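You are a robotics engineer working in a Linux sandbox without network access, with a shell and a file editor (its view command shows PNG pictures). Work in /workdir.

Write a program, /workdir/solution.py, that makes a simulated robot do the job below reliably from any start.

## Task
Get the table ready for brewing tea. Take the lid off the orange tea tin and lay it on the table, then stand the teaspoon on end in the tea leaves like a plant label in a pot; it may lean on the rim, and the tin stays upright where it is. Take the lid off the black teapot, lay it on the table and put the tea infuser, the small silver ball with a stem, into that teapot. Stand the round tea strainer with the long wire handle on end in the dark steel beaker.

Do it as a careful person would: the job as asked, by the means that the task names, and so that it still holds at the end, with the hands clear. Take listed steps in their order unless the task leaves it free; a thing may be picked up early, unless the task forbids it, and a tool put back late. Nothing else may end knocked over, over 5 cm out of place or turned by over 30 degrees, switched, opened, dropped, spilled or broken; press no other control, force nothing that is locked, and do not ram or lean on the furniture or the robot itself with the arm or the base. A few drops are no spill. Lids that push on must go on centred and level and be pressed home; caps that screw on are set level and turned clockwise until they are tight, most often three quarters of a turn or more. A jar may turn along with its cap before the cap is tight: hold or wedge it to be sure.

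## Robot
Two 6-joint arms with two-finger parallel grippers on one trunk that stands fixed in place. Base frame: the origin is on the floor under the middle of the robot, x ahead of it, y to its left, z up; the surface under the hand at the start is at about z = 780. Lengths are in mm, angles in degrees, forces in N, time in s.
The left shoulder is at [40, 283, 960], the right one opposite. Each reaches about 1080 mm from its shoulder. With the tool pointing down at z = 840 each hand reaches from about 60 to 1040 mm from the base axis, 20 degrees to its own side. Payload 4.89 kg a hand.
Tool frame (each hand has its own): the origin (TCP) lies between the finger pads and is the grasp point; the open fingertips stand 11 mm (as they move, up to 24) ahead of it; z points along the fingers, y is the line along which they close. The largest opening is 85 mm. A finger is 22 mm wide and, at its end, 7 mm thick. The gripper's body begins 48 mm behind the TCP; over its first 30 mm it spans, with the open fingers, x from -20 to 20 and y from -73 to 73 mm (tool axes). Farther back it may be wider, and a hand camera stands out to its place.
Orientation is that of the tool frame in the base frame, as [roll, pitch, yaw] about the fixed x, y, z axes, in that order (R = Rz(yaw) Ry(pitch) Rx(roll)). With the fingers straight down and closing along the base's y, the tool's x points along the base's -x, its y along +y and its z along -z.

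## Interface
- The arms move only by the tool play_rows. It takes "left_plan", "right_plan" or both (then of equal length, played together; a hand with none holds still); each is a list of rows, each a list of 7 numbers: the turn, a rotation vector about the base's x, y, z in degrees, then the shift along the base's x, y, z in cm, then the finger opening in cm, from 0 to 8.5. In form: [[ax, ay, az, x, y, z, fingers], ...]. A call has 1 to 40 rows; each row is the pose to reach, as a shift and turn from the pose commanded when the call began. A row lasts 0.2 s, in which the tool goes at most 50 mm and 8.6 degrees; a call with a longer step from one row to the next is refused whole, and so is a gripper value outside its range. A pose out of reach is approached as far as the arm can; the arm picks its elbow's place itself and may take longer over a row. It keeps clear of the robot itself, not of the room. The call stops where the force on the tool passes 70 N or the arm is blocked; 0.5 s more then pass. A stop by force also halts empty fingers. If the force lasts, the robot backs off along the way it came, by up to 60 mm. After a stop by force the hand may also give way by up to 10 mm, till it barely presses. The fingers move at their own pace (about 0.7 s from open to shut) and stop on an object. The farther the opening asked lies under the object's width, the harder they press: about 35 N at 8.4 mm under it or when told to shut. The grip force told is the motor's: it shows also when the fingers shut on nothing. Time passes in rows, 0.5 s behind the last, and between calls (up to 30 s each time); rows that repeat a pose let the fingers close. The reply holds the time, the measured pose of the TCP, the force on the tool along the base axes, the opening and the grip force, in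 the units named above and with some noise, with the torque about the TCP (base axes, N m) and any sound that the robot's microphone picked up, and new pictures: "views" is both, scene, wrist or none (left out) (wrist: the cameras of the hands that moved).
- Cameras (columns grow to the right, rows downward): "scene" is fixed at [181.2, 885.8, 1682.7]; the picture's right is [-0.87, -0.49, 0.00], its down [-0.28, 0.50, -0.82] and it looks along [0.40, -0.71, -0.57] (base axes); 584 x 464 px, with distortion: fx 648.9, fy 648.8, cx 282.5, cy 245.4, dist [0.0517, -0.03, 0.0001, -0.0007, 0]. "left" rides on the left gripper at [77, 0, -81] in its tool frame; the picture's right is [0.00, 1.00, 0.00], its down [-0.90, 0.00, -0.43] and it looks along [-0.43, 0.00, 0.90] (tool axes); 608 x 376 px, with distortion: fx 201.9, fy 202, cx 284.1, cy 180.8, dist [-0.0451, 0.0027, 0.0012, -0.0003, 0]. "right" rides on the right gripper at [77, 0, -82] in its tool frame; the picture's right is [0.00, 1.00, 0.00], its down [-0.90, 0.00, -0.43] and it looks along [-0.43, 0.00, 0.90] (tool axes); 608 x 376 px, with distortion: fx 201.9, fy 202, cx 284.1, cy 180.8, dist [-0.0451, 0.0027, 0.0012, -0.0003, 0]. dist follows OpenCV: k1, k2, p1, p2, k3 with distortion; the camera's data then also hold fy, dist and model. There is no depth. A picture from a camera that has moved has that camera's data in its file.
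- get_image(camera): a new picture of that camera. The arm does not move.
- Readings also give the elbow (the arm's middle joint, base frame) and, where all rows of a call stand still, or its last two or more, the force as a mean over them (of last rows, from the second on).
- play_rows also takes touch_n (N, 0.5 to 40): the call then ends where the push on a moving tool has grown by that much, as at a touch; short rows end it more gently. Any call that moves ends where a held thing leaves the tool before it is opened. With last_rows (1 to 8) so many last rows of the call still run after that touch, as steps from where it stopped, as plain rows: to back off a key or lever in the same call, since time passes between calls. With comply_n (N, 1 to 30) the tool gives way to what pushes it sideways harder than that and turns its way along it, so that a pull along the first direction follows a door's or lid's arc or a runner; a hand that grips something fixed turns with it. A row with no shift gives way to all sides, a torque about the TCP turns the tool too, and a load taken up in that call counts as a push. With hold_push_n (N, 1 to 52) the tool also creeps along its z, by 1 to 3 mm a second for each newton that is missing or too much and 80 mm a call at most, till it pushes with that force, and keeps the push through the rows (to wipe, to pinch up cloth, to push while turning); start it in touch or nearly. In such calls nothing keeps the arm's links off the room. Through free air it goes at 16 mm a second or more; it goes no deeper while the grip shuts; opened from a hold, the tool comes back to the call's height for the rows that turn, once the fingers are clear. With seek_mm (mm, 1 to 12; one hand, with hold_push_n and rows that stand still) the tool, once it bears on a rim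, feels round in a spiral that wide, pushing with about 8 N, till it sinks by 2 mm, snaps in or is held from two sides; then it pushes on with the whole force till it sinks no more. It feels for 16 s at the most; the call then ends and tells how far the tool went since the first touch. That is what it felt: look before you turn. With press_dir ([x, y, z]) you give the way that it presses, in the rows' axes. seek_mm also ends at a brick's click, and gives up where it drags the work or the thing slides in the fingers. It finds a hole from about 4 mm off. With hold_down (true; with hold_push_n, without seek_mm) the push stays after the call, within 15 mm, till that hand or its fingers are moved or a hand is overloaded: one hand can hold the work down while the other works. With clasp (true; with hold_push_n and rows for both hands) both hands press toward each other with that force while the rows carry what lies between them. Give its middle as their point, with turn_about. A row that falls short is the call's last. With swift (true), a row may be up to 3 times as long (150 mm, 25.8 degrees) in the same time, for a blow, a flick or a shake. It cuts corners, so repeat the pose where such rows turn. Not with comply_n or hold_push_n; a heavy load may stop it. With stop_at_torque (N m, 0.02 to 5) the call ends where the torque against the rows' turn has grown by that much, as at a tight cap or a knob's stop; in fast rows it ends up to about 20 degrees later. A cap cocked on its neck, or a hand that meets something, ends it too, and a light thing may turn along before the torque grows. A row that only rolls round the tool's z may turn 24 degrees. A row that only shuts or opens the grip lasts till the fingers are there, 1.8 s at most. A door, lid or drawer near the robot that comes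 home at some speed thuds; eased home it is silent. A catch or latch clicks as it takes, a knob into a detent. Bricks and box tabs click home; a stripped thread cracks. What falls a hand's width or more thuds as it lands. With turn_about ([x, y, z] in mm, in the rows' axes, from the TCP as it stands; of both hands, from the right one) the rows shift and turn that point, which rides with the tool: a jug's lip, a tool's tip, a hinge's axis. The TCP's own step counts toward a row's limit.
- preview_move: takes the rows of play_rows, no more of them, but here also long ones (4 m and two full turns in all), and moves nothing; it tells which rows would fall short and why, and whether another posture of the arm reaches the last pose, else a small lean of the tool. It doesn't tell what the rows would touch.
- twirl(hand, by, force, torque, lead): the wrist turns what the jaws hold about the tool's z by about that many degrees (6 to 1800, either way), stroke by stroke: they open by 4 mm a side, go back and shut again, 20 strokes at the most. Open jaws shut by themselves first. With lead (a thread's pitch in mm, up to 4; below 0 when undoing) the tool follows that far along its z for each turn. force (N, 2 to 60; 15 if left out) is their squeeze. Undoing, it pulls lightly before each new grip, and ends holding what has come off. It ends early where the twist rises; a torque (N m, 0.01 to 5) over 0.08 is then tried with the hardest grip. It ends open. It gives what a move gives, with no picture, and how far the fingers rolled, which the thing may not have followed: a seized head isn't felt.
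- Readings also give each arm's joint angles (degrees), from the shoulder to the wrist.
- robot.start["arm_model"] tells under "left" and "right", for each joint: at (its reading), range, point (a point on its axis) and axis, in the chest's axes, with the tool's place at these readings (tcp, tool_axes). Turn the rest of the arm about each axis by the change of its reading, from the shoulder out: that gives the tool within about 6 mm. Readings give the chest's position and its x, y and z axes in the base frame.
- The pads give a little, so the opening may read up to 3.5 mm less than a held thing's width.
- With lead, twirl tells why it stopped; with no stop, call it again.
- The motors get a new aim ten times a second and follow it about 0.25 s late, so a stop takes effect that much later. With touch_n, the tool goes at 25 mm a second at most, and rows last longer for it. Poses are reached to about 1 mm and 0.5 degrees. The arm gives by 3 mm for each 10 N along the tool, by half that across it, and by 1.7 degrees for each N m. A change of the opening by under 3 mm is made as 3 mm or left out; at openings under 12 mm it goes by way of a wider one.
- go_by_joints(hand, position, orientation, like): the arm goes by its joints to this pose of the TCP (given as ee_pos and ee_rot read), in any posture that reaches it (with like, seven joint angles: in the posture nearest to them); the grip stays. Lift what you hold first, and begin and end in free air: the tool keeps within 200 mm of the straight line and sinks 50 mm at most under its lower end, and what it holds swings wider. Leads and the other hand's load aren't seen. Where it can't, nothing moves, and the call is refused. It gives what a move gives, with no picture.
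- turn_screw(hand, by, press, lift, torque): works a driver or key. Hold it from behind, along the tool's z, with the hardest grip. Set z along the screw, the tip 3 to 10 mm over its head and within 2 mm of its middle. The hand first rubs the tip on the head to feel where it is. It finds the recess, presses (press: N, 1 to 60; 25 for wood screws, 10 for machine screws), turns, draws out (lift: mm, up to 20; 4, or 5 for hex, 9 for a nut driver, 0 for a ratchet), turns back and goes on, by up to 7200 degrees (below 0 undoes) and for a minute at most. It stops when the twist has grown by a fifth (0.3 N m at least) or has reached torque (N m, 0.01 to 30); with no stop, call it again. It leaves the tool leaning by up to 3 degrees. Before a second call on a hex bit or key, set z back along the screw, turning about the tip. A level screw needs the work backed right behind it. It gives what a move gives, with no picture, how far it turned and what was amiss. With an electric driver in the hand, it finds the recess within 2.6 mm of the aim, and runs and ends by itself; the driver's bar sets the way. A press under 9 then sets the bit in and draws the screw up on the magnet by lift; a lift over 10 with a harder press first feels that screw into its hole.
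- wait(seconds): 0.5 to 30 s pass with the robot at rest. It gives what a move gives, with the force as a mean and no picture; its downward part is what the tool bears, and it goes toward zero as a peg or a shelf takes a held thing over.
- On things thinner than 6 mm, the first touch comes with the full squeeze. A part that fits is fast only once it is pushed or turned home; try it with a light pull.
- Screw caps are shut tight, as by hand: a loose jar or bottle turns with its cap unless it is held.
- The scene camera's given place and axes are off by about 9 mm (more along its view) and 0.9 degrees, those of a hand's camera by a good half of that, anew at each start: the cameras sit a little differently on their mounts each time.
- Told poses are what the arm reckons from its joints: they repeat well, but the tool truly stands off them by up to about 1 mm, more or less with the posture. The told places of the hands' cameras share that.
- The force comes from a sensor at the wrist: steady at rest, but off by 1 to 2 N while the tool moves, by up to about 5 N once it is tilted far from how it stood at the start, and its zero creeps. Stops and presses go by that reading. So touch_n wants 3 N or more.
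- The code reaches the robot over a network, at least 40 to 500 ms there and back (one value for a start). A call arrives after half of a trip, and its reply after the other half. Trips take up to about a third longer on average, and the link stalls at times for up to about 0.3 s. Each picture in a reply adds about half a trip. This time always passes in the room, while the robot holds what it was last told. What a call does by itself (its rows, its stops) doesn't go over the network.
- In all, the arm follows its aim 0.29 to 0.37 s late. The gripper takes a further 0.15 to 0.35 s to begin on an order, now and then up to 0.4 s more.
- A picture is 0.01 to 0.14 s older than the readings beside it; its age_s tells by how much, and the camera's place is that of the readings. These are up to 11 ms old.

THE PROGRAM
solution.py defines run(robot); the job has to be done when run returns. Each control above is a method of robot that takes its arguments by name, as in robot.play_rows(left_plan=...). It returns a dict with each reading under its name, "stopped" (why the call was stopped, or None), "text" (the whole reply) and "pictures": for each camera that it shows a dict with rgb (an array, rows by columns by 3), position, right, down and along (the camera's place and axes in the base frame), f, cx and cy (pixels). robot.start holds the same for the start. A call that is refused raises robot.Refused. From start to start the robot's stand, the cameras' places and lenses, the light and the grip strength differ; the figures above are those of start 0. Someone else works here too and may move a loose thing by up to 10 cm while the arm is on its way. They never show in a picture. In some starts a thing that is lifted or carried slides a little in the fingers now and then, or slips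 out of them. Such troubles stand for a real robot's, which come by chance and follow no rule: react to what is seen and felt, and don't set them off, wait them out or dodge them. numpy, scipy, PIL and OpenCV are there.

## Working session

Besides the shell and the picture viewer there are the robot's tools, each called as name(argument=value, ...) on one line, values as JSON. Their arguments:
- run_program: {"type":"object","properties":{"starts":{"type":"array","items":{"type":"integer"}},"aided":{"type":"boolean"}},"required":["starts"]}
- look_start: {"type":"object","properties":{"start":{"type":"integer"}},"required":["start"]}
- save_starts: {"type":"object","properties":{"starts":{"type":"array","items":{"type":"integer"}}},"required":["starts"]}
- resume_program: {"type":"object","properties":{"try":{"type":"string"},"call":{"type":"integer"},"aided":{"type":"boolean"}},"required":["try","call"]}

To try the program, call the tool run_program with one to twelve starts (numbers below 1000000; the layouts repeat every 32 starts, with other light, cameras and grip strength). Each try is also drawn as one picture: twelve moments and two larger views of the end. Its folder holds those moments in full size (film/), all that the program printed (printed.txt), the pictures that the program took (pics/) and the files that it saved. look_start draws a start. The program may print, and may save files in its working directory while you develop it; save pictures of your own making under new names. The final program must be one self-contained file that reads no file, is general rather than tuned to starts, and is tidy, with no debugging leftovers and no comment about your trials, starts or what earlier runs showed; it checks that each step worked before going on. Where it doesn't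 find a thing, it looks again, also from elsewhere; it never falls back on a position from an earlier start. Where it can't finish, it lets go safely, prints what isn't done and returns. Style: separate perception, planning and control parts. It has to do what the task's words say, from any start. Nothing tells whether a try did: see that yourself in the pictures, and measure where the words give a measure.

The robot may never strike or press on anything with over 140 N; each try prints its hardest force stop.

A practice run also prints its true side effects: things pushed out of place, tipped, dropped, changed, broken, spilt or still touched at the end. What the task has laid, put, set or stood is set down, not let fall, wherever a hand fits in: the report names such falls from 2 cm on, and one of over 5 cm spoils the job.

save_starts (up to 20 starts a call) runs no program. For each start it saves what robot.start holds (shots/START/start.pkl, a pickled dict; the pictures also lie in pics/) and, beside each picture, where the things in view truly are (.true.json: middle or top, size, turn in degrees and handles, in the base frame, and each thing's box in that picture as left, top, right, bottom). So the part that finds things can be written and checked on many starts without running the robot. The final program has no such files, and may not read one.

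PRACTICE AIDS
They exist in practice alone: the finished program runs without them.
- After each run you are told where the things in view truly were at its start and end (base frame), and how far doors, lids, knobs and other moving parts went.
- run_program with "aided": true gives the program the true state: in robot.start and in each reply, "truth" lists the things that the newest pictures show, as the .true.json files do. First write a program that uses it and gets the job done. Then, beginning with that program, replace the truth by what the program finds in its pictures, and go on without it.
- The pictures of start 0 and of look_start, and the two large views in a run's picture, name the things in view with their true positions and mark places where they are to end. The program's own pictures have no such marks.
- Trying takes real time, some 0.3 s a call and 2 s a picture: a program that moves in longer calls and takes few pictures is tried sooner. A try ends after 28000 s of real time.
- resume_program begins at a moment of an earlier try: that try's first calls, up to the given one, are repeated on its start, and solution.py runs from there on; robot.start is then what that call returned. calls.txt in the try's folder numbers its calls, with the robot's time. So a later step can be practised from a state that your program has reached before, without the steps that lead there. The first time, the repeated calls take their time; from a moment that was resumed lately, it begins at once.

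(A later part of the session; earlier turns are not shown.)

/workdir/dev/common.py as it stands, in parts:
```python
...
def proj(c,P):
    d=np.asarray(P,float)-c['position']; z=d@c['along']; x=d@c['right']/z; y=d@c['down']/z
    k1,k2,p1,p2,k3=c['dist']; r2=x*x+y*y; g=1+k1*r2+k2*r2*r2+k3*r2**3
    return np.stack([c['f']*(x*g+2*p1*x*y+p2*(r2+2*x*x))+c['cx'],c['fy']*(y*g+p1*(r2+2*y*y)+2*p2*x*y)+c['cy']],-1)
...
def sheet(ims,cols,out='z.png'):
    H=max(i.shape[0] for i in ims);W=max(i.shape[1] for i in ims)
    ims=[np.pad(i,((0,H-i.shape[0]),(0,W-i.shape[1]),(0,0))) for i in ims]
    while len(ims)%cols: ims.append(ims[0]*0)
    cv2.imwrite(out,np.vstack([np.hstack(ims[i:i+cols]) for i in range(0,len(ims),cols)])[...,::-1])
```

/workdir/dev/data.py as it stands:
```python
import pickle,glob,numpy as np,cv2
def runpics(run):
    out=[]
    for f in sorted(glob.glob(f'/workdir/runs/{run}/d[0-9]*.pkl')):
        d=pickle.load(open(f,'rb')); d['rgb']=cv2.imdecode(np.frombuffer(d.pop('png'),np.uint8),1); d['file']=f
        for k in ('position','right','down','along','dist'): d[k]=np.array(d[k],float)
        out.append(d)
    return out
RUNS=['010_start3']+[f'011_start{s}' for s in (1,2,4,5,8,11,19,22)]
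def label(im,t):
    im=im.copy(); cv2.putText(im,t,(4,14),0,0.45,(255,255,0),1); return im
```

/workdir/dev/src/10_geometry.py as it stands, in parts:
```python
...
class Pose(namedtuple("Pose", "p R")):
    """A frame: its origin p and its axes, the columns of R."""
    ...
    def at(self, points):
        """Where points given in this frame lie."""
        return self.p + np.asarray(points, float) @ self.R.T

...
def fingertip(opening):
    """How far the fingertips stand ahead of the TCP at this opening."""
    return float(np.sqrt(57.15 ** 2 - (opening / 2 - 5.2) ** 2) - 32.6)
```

View /workdir/dev/m0.png

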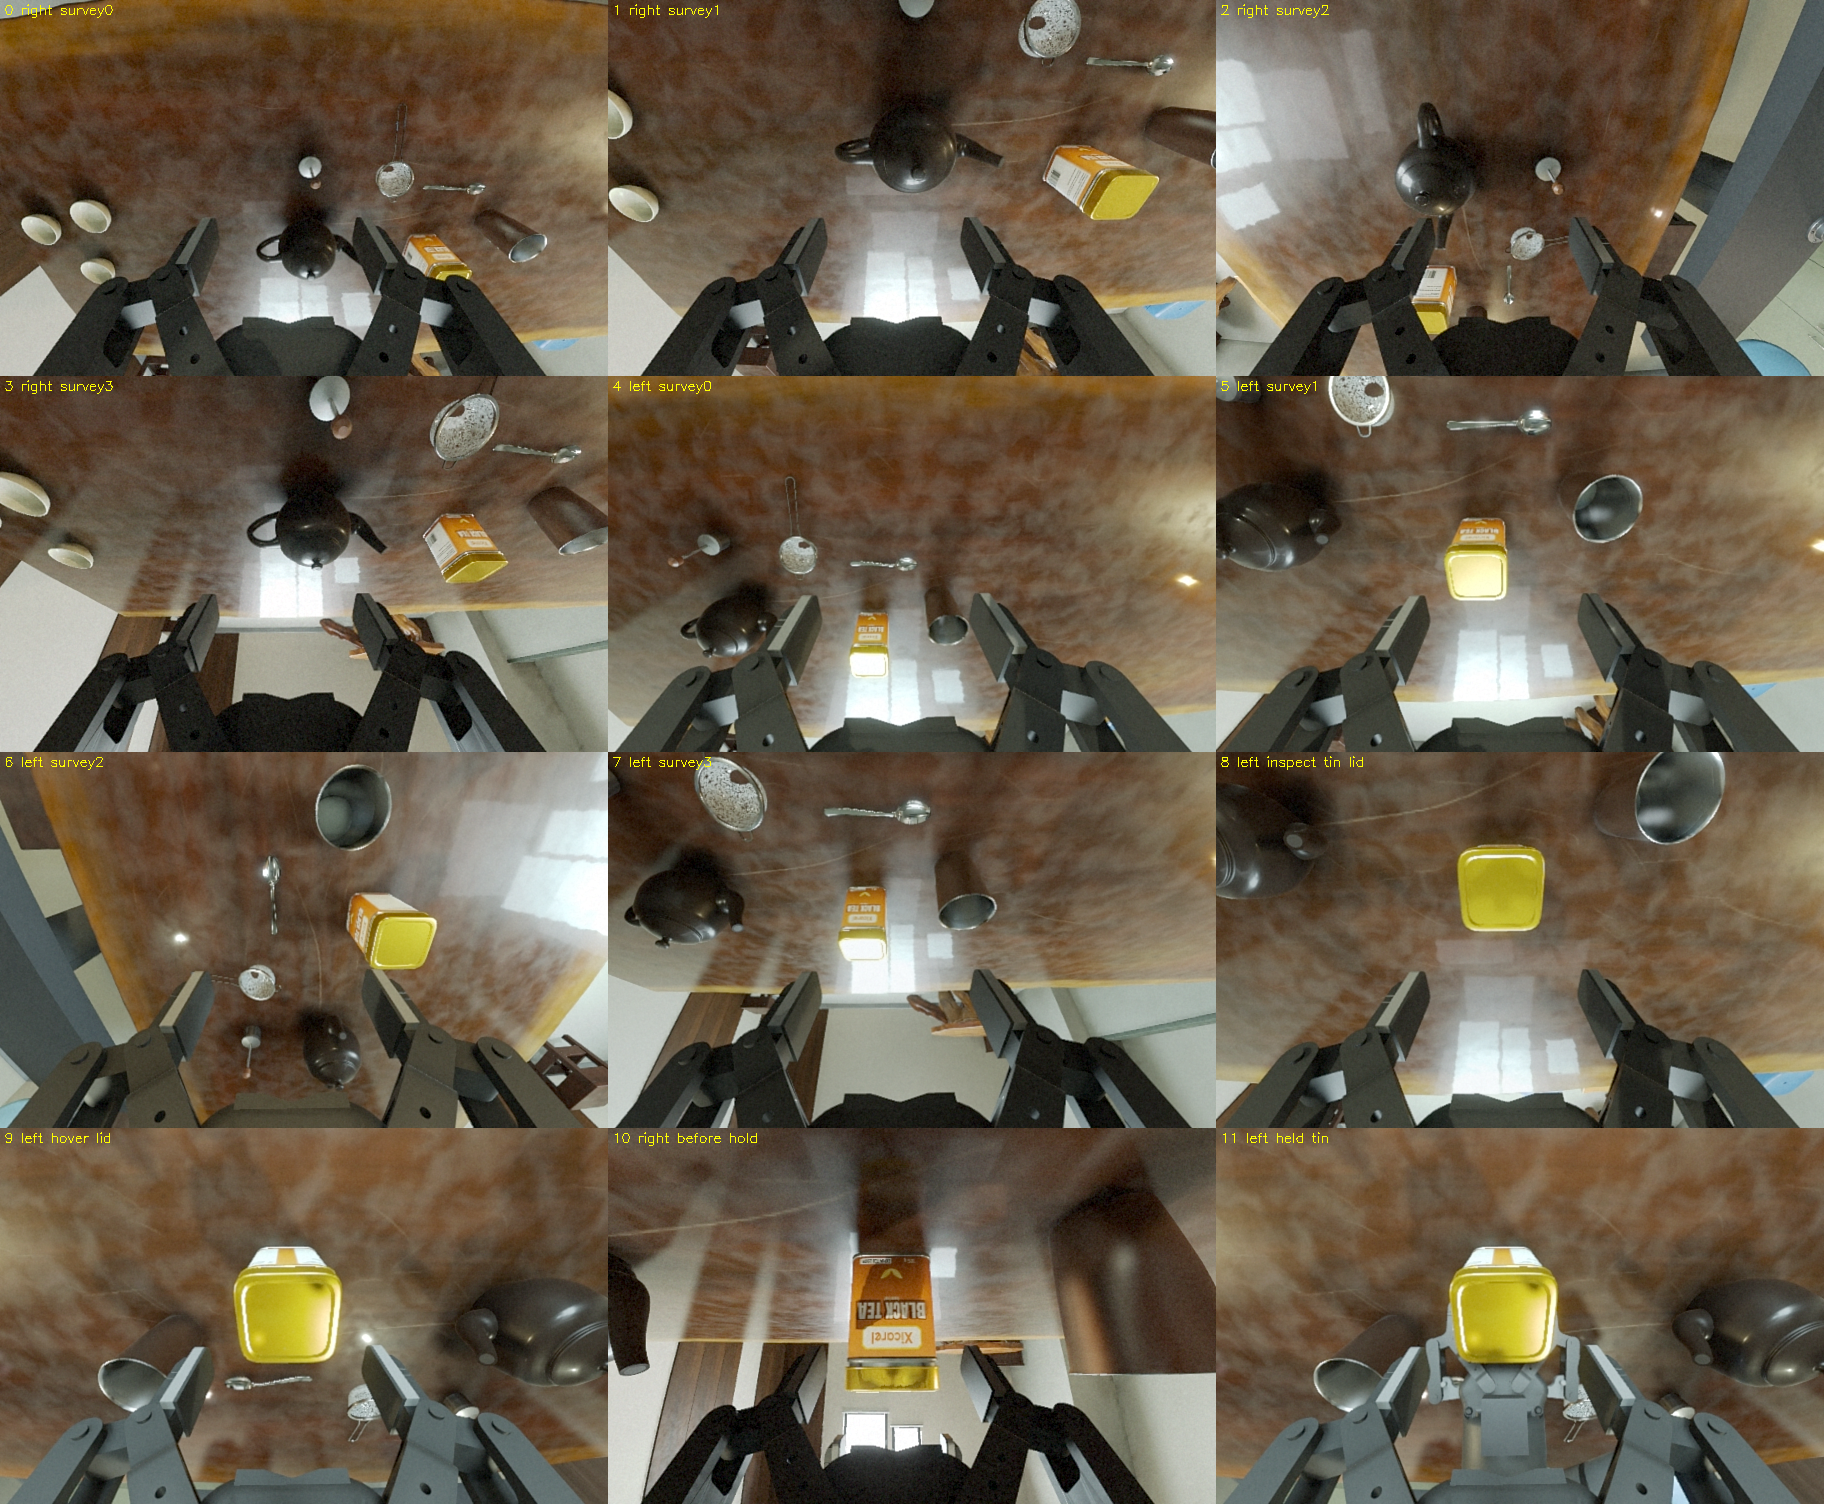

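View /workdir/dev/m1.png

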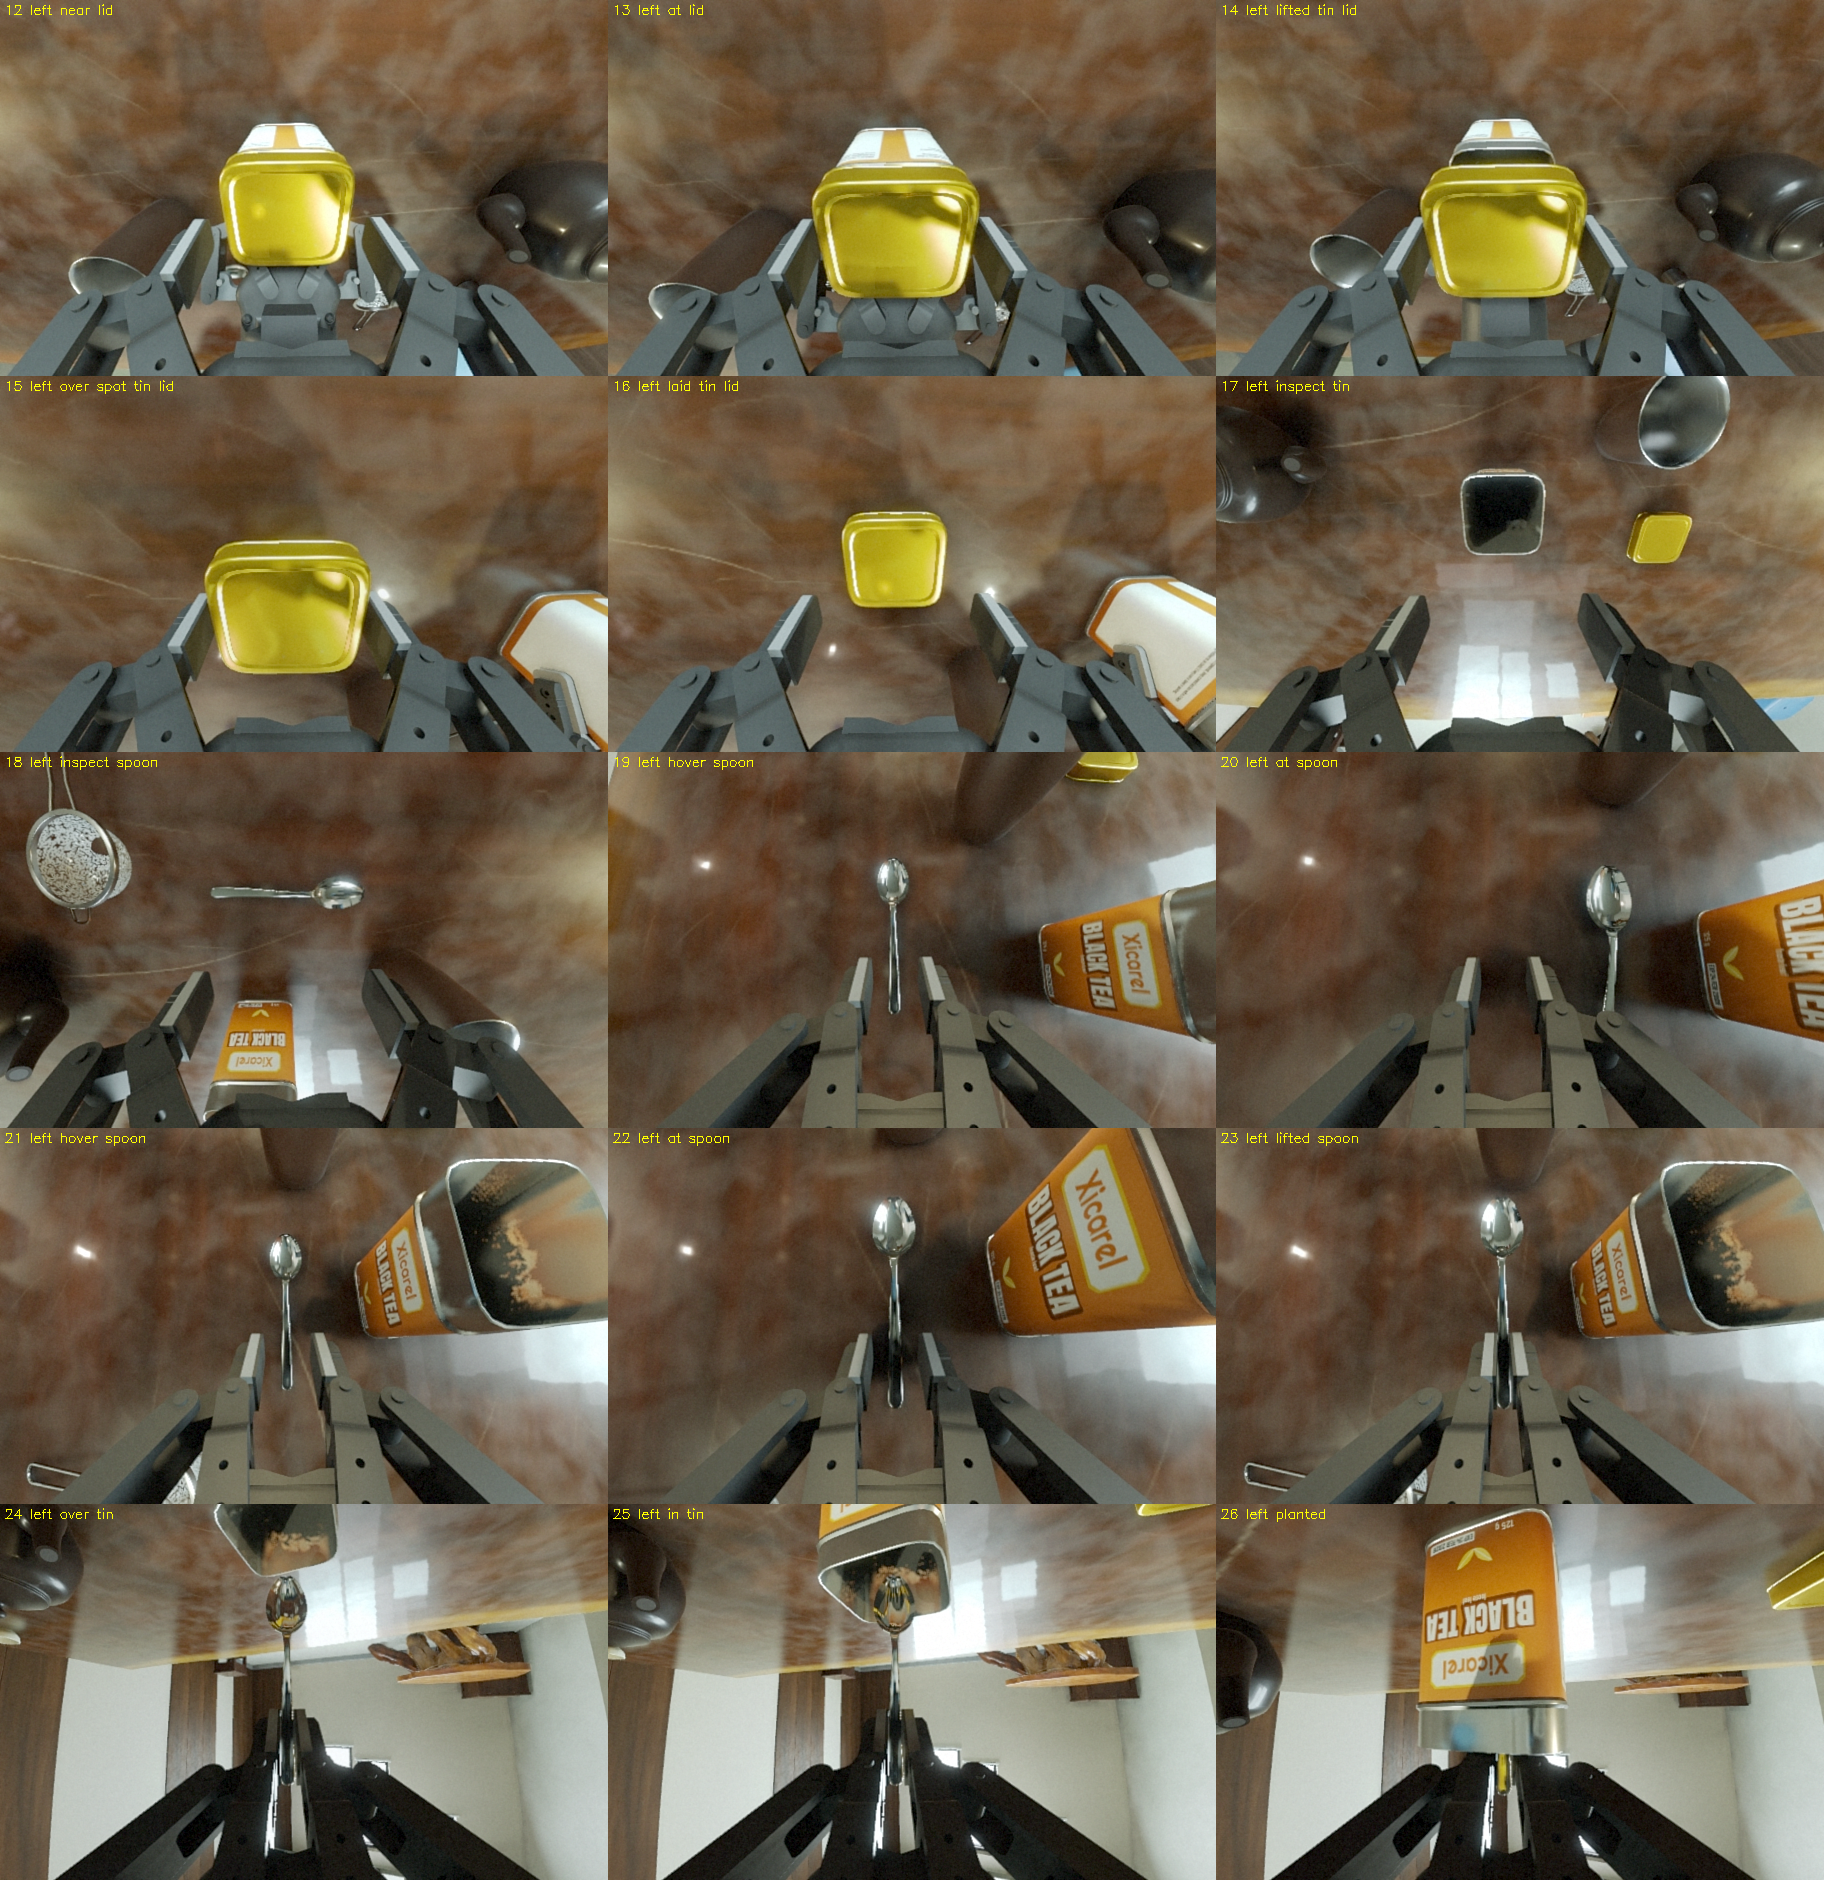

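View /workdir/dev/m2.png

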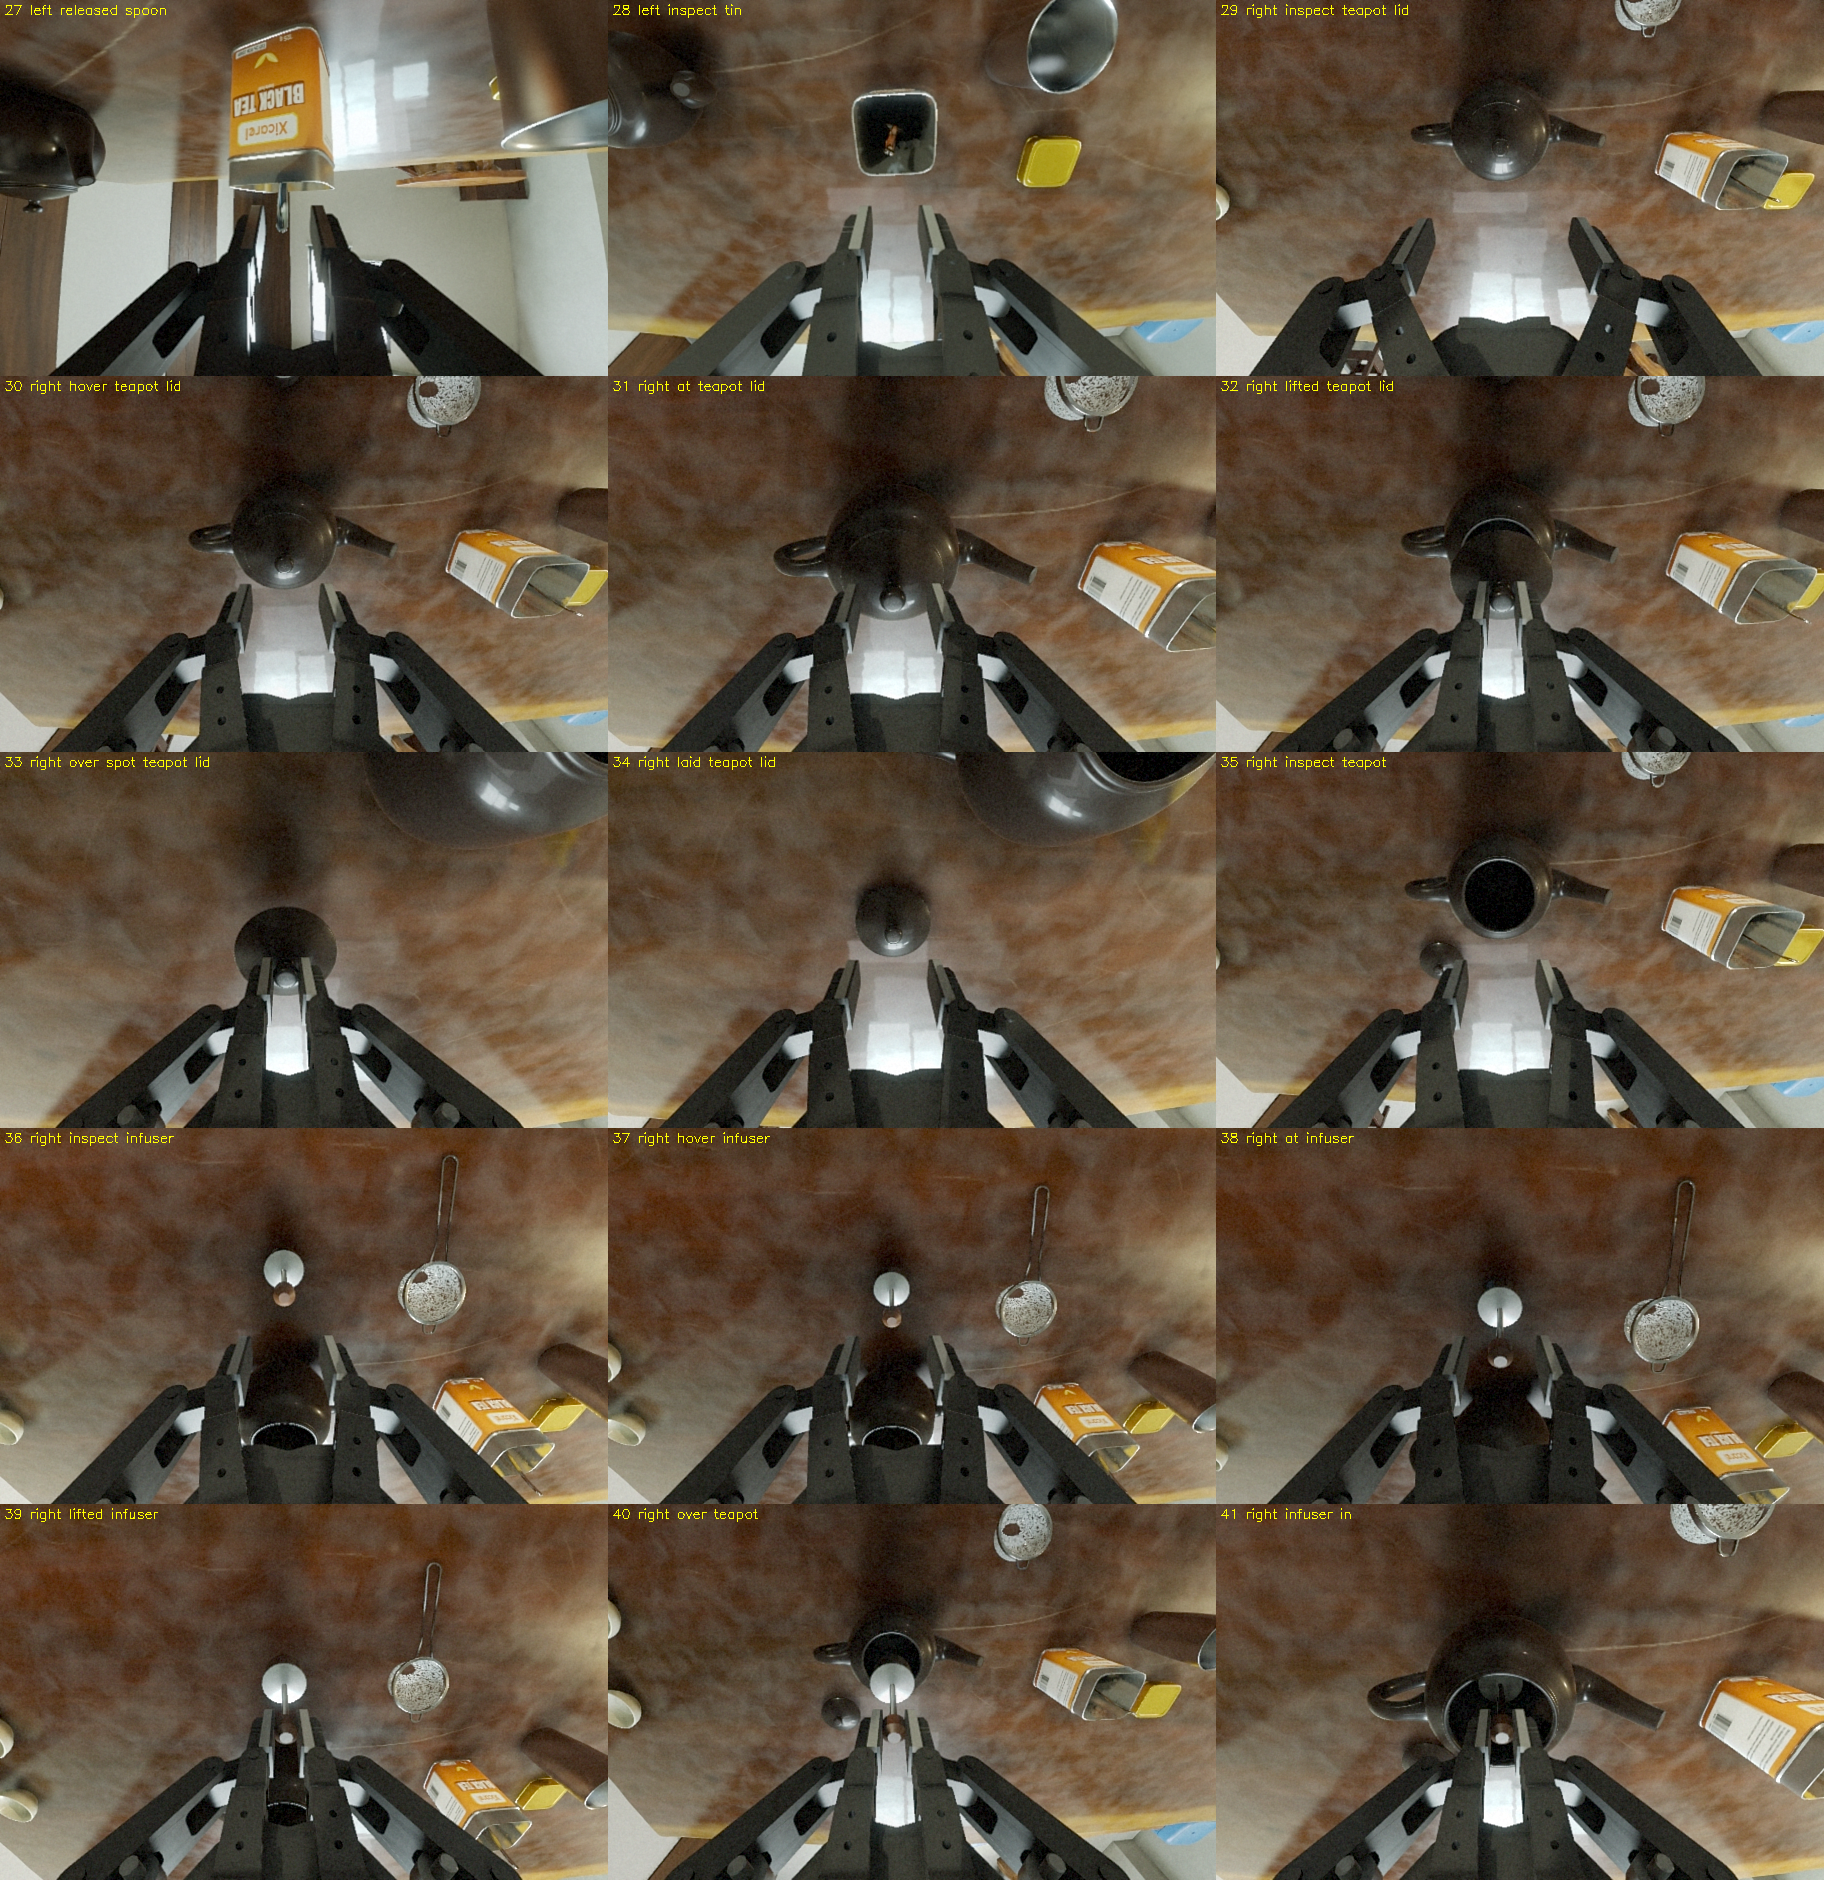

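View /workdir/dev/m3.png

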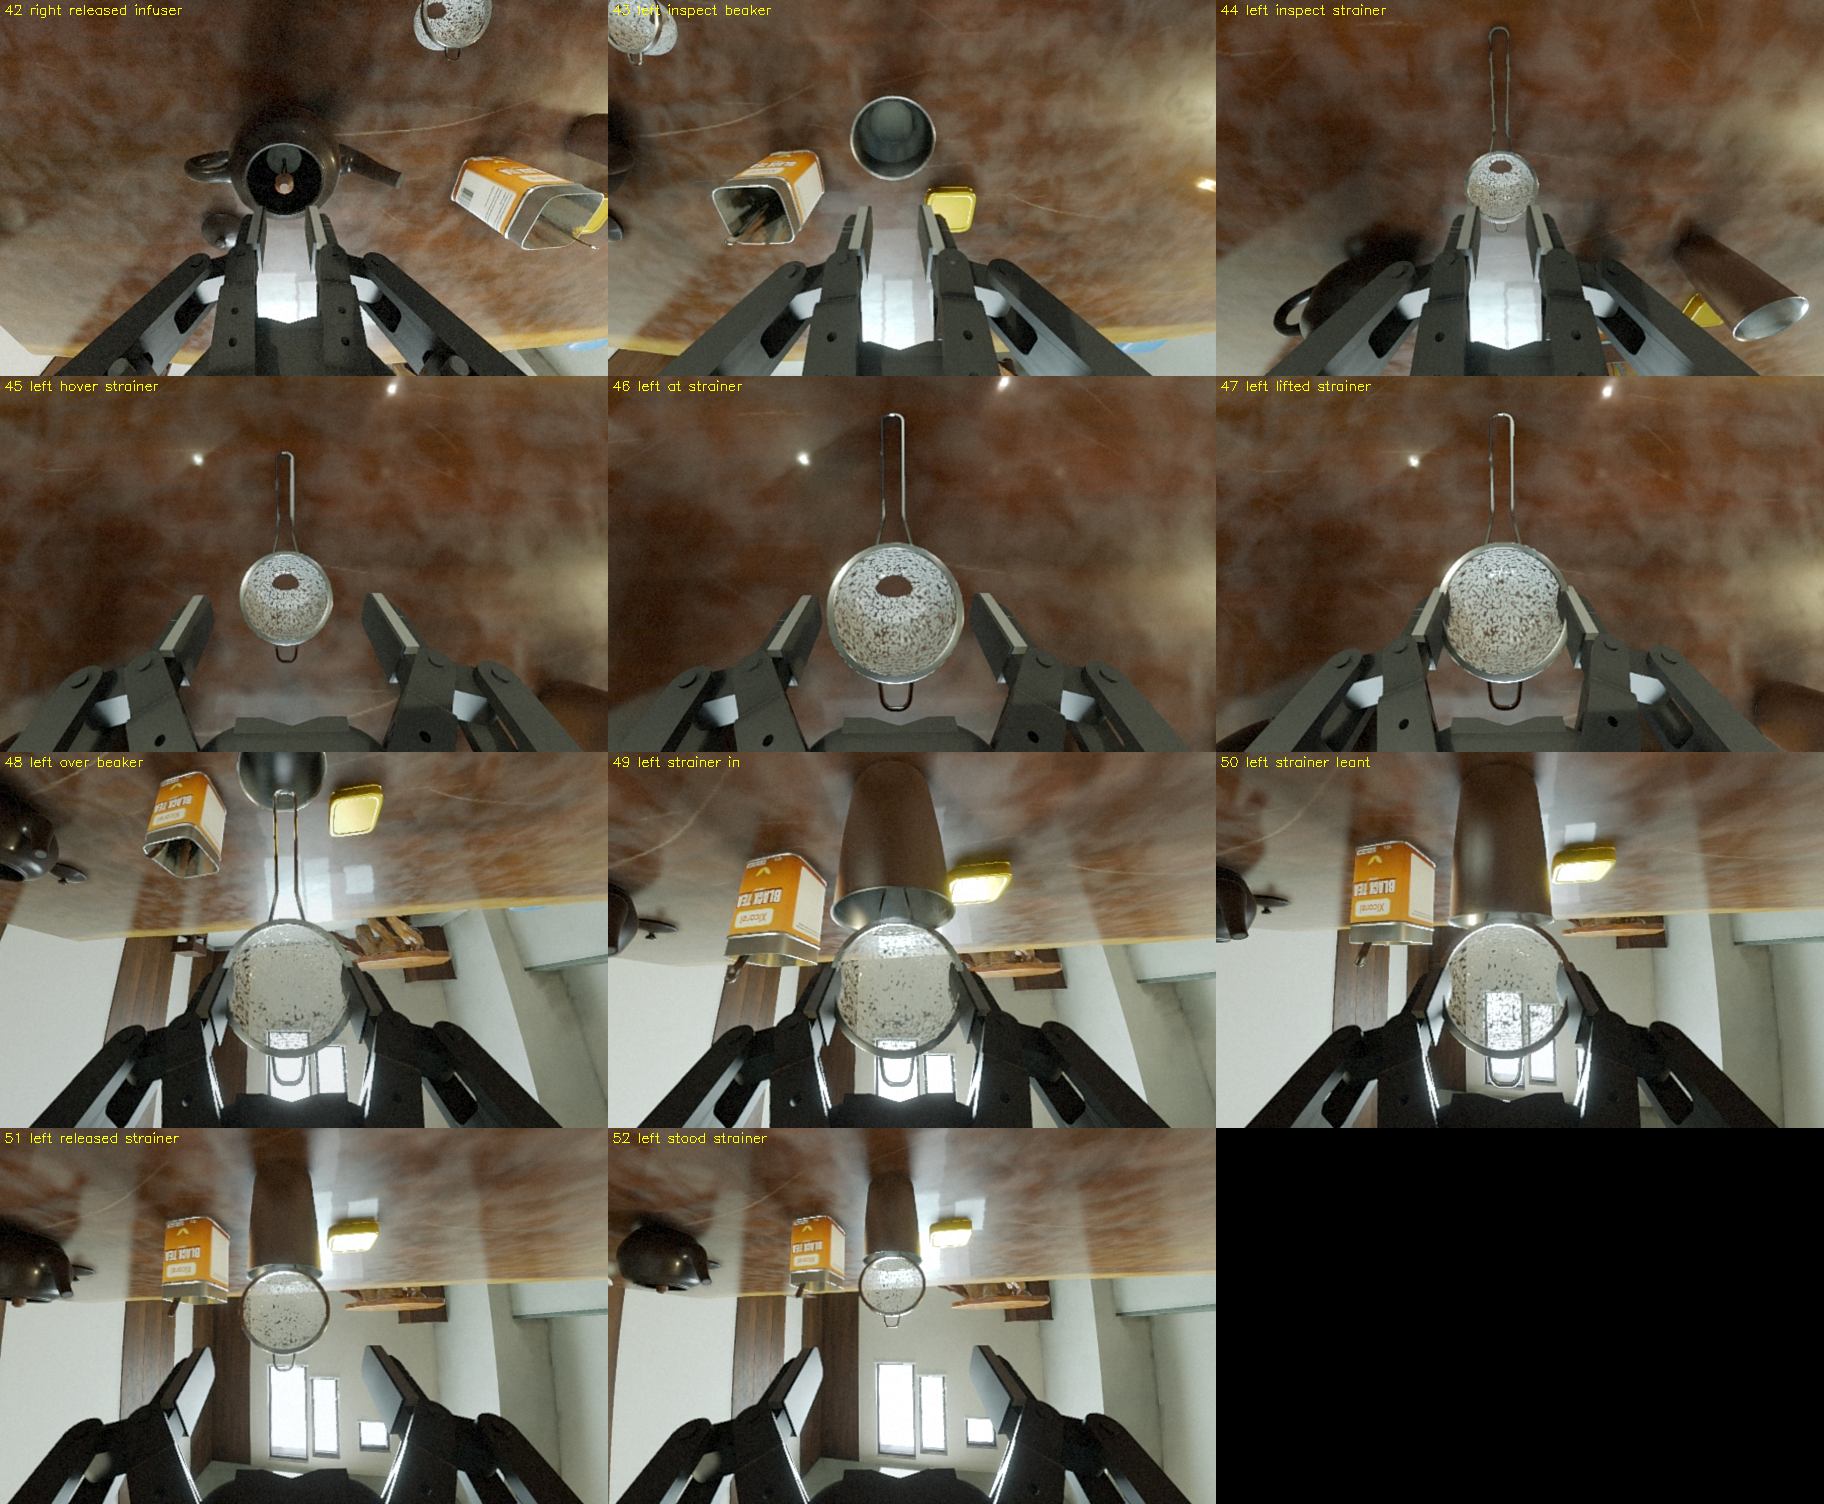

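```bash
cd /workdir/dev; python3 - <<'E'
from data import *; from common import *
import sys
exec(open('src/10_geometry.py').read())
P=runpics('011_start5'); Q=runpics('011_start1')
# where does the gripper lie in the picture: overlay tool-frame points
ims=[]
for p in (P[5],P[28],P[23],Q[5],Q[31],Q[39]):
    tp,tR,op,_=p['tool'][p['hand']]; T=Pose(tp,tR); im=cv2.resize(gam(p['rgb'],0.6),None,fx=1.5,fy=1.5)
    h,t=op/2,fingertip(op)
    for s in (-1,1):
        for pts in ([(x,s*y,z) for x in(-11,11) for y in (h,h+8) for z in (t,t-38)],
                    [(x,s*y,z) for x in(-14,14) for y,z in ((h+7,t-36),(h+30,t-42),(h+33,t-50),(66,-72),(12,-72),(h+4,t-48))],
                    [(x,s*y,z) for x in(-20,20) for y in (0,30) for z in (-48,-70)]):
            uv=proj(p,T.at(pts))*1.5+.25
            cv2.polylines(im,[cv2.convexHull(uv.astype(np.int32))],True,(0,255,0),1)
    ims.append(label(im[250:],f"{op}"))
sheet(ims,2)
E
```

```text
(no output)
```

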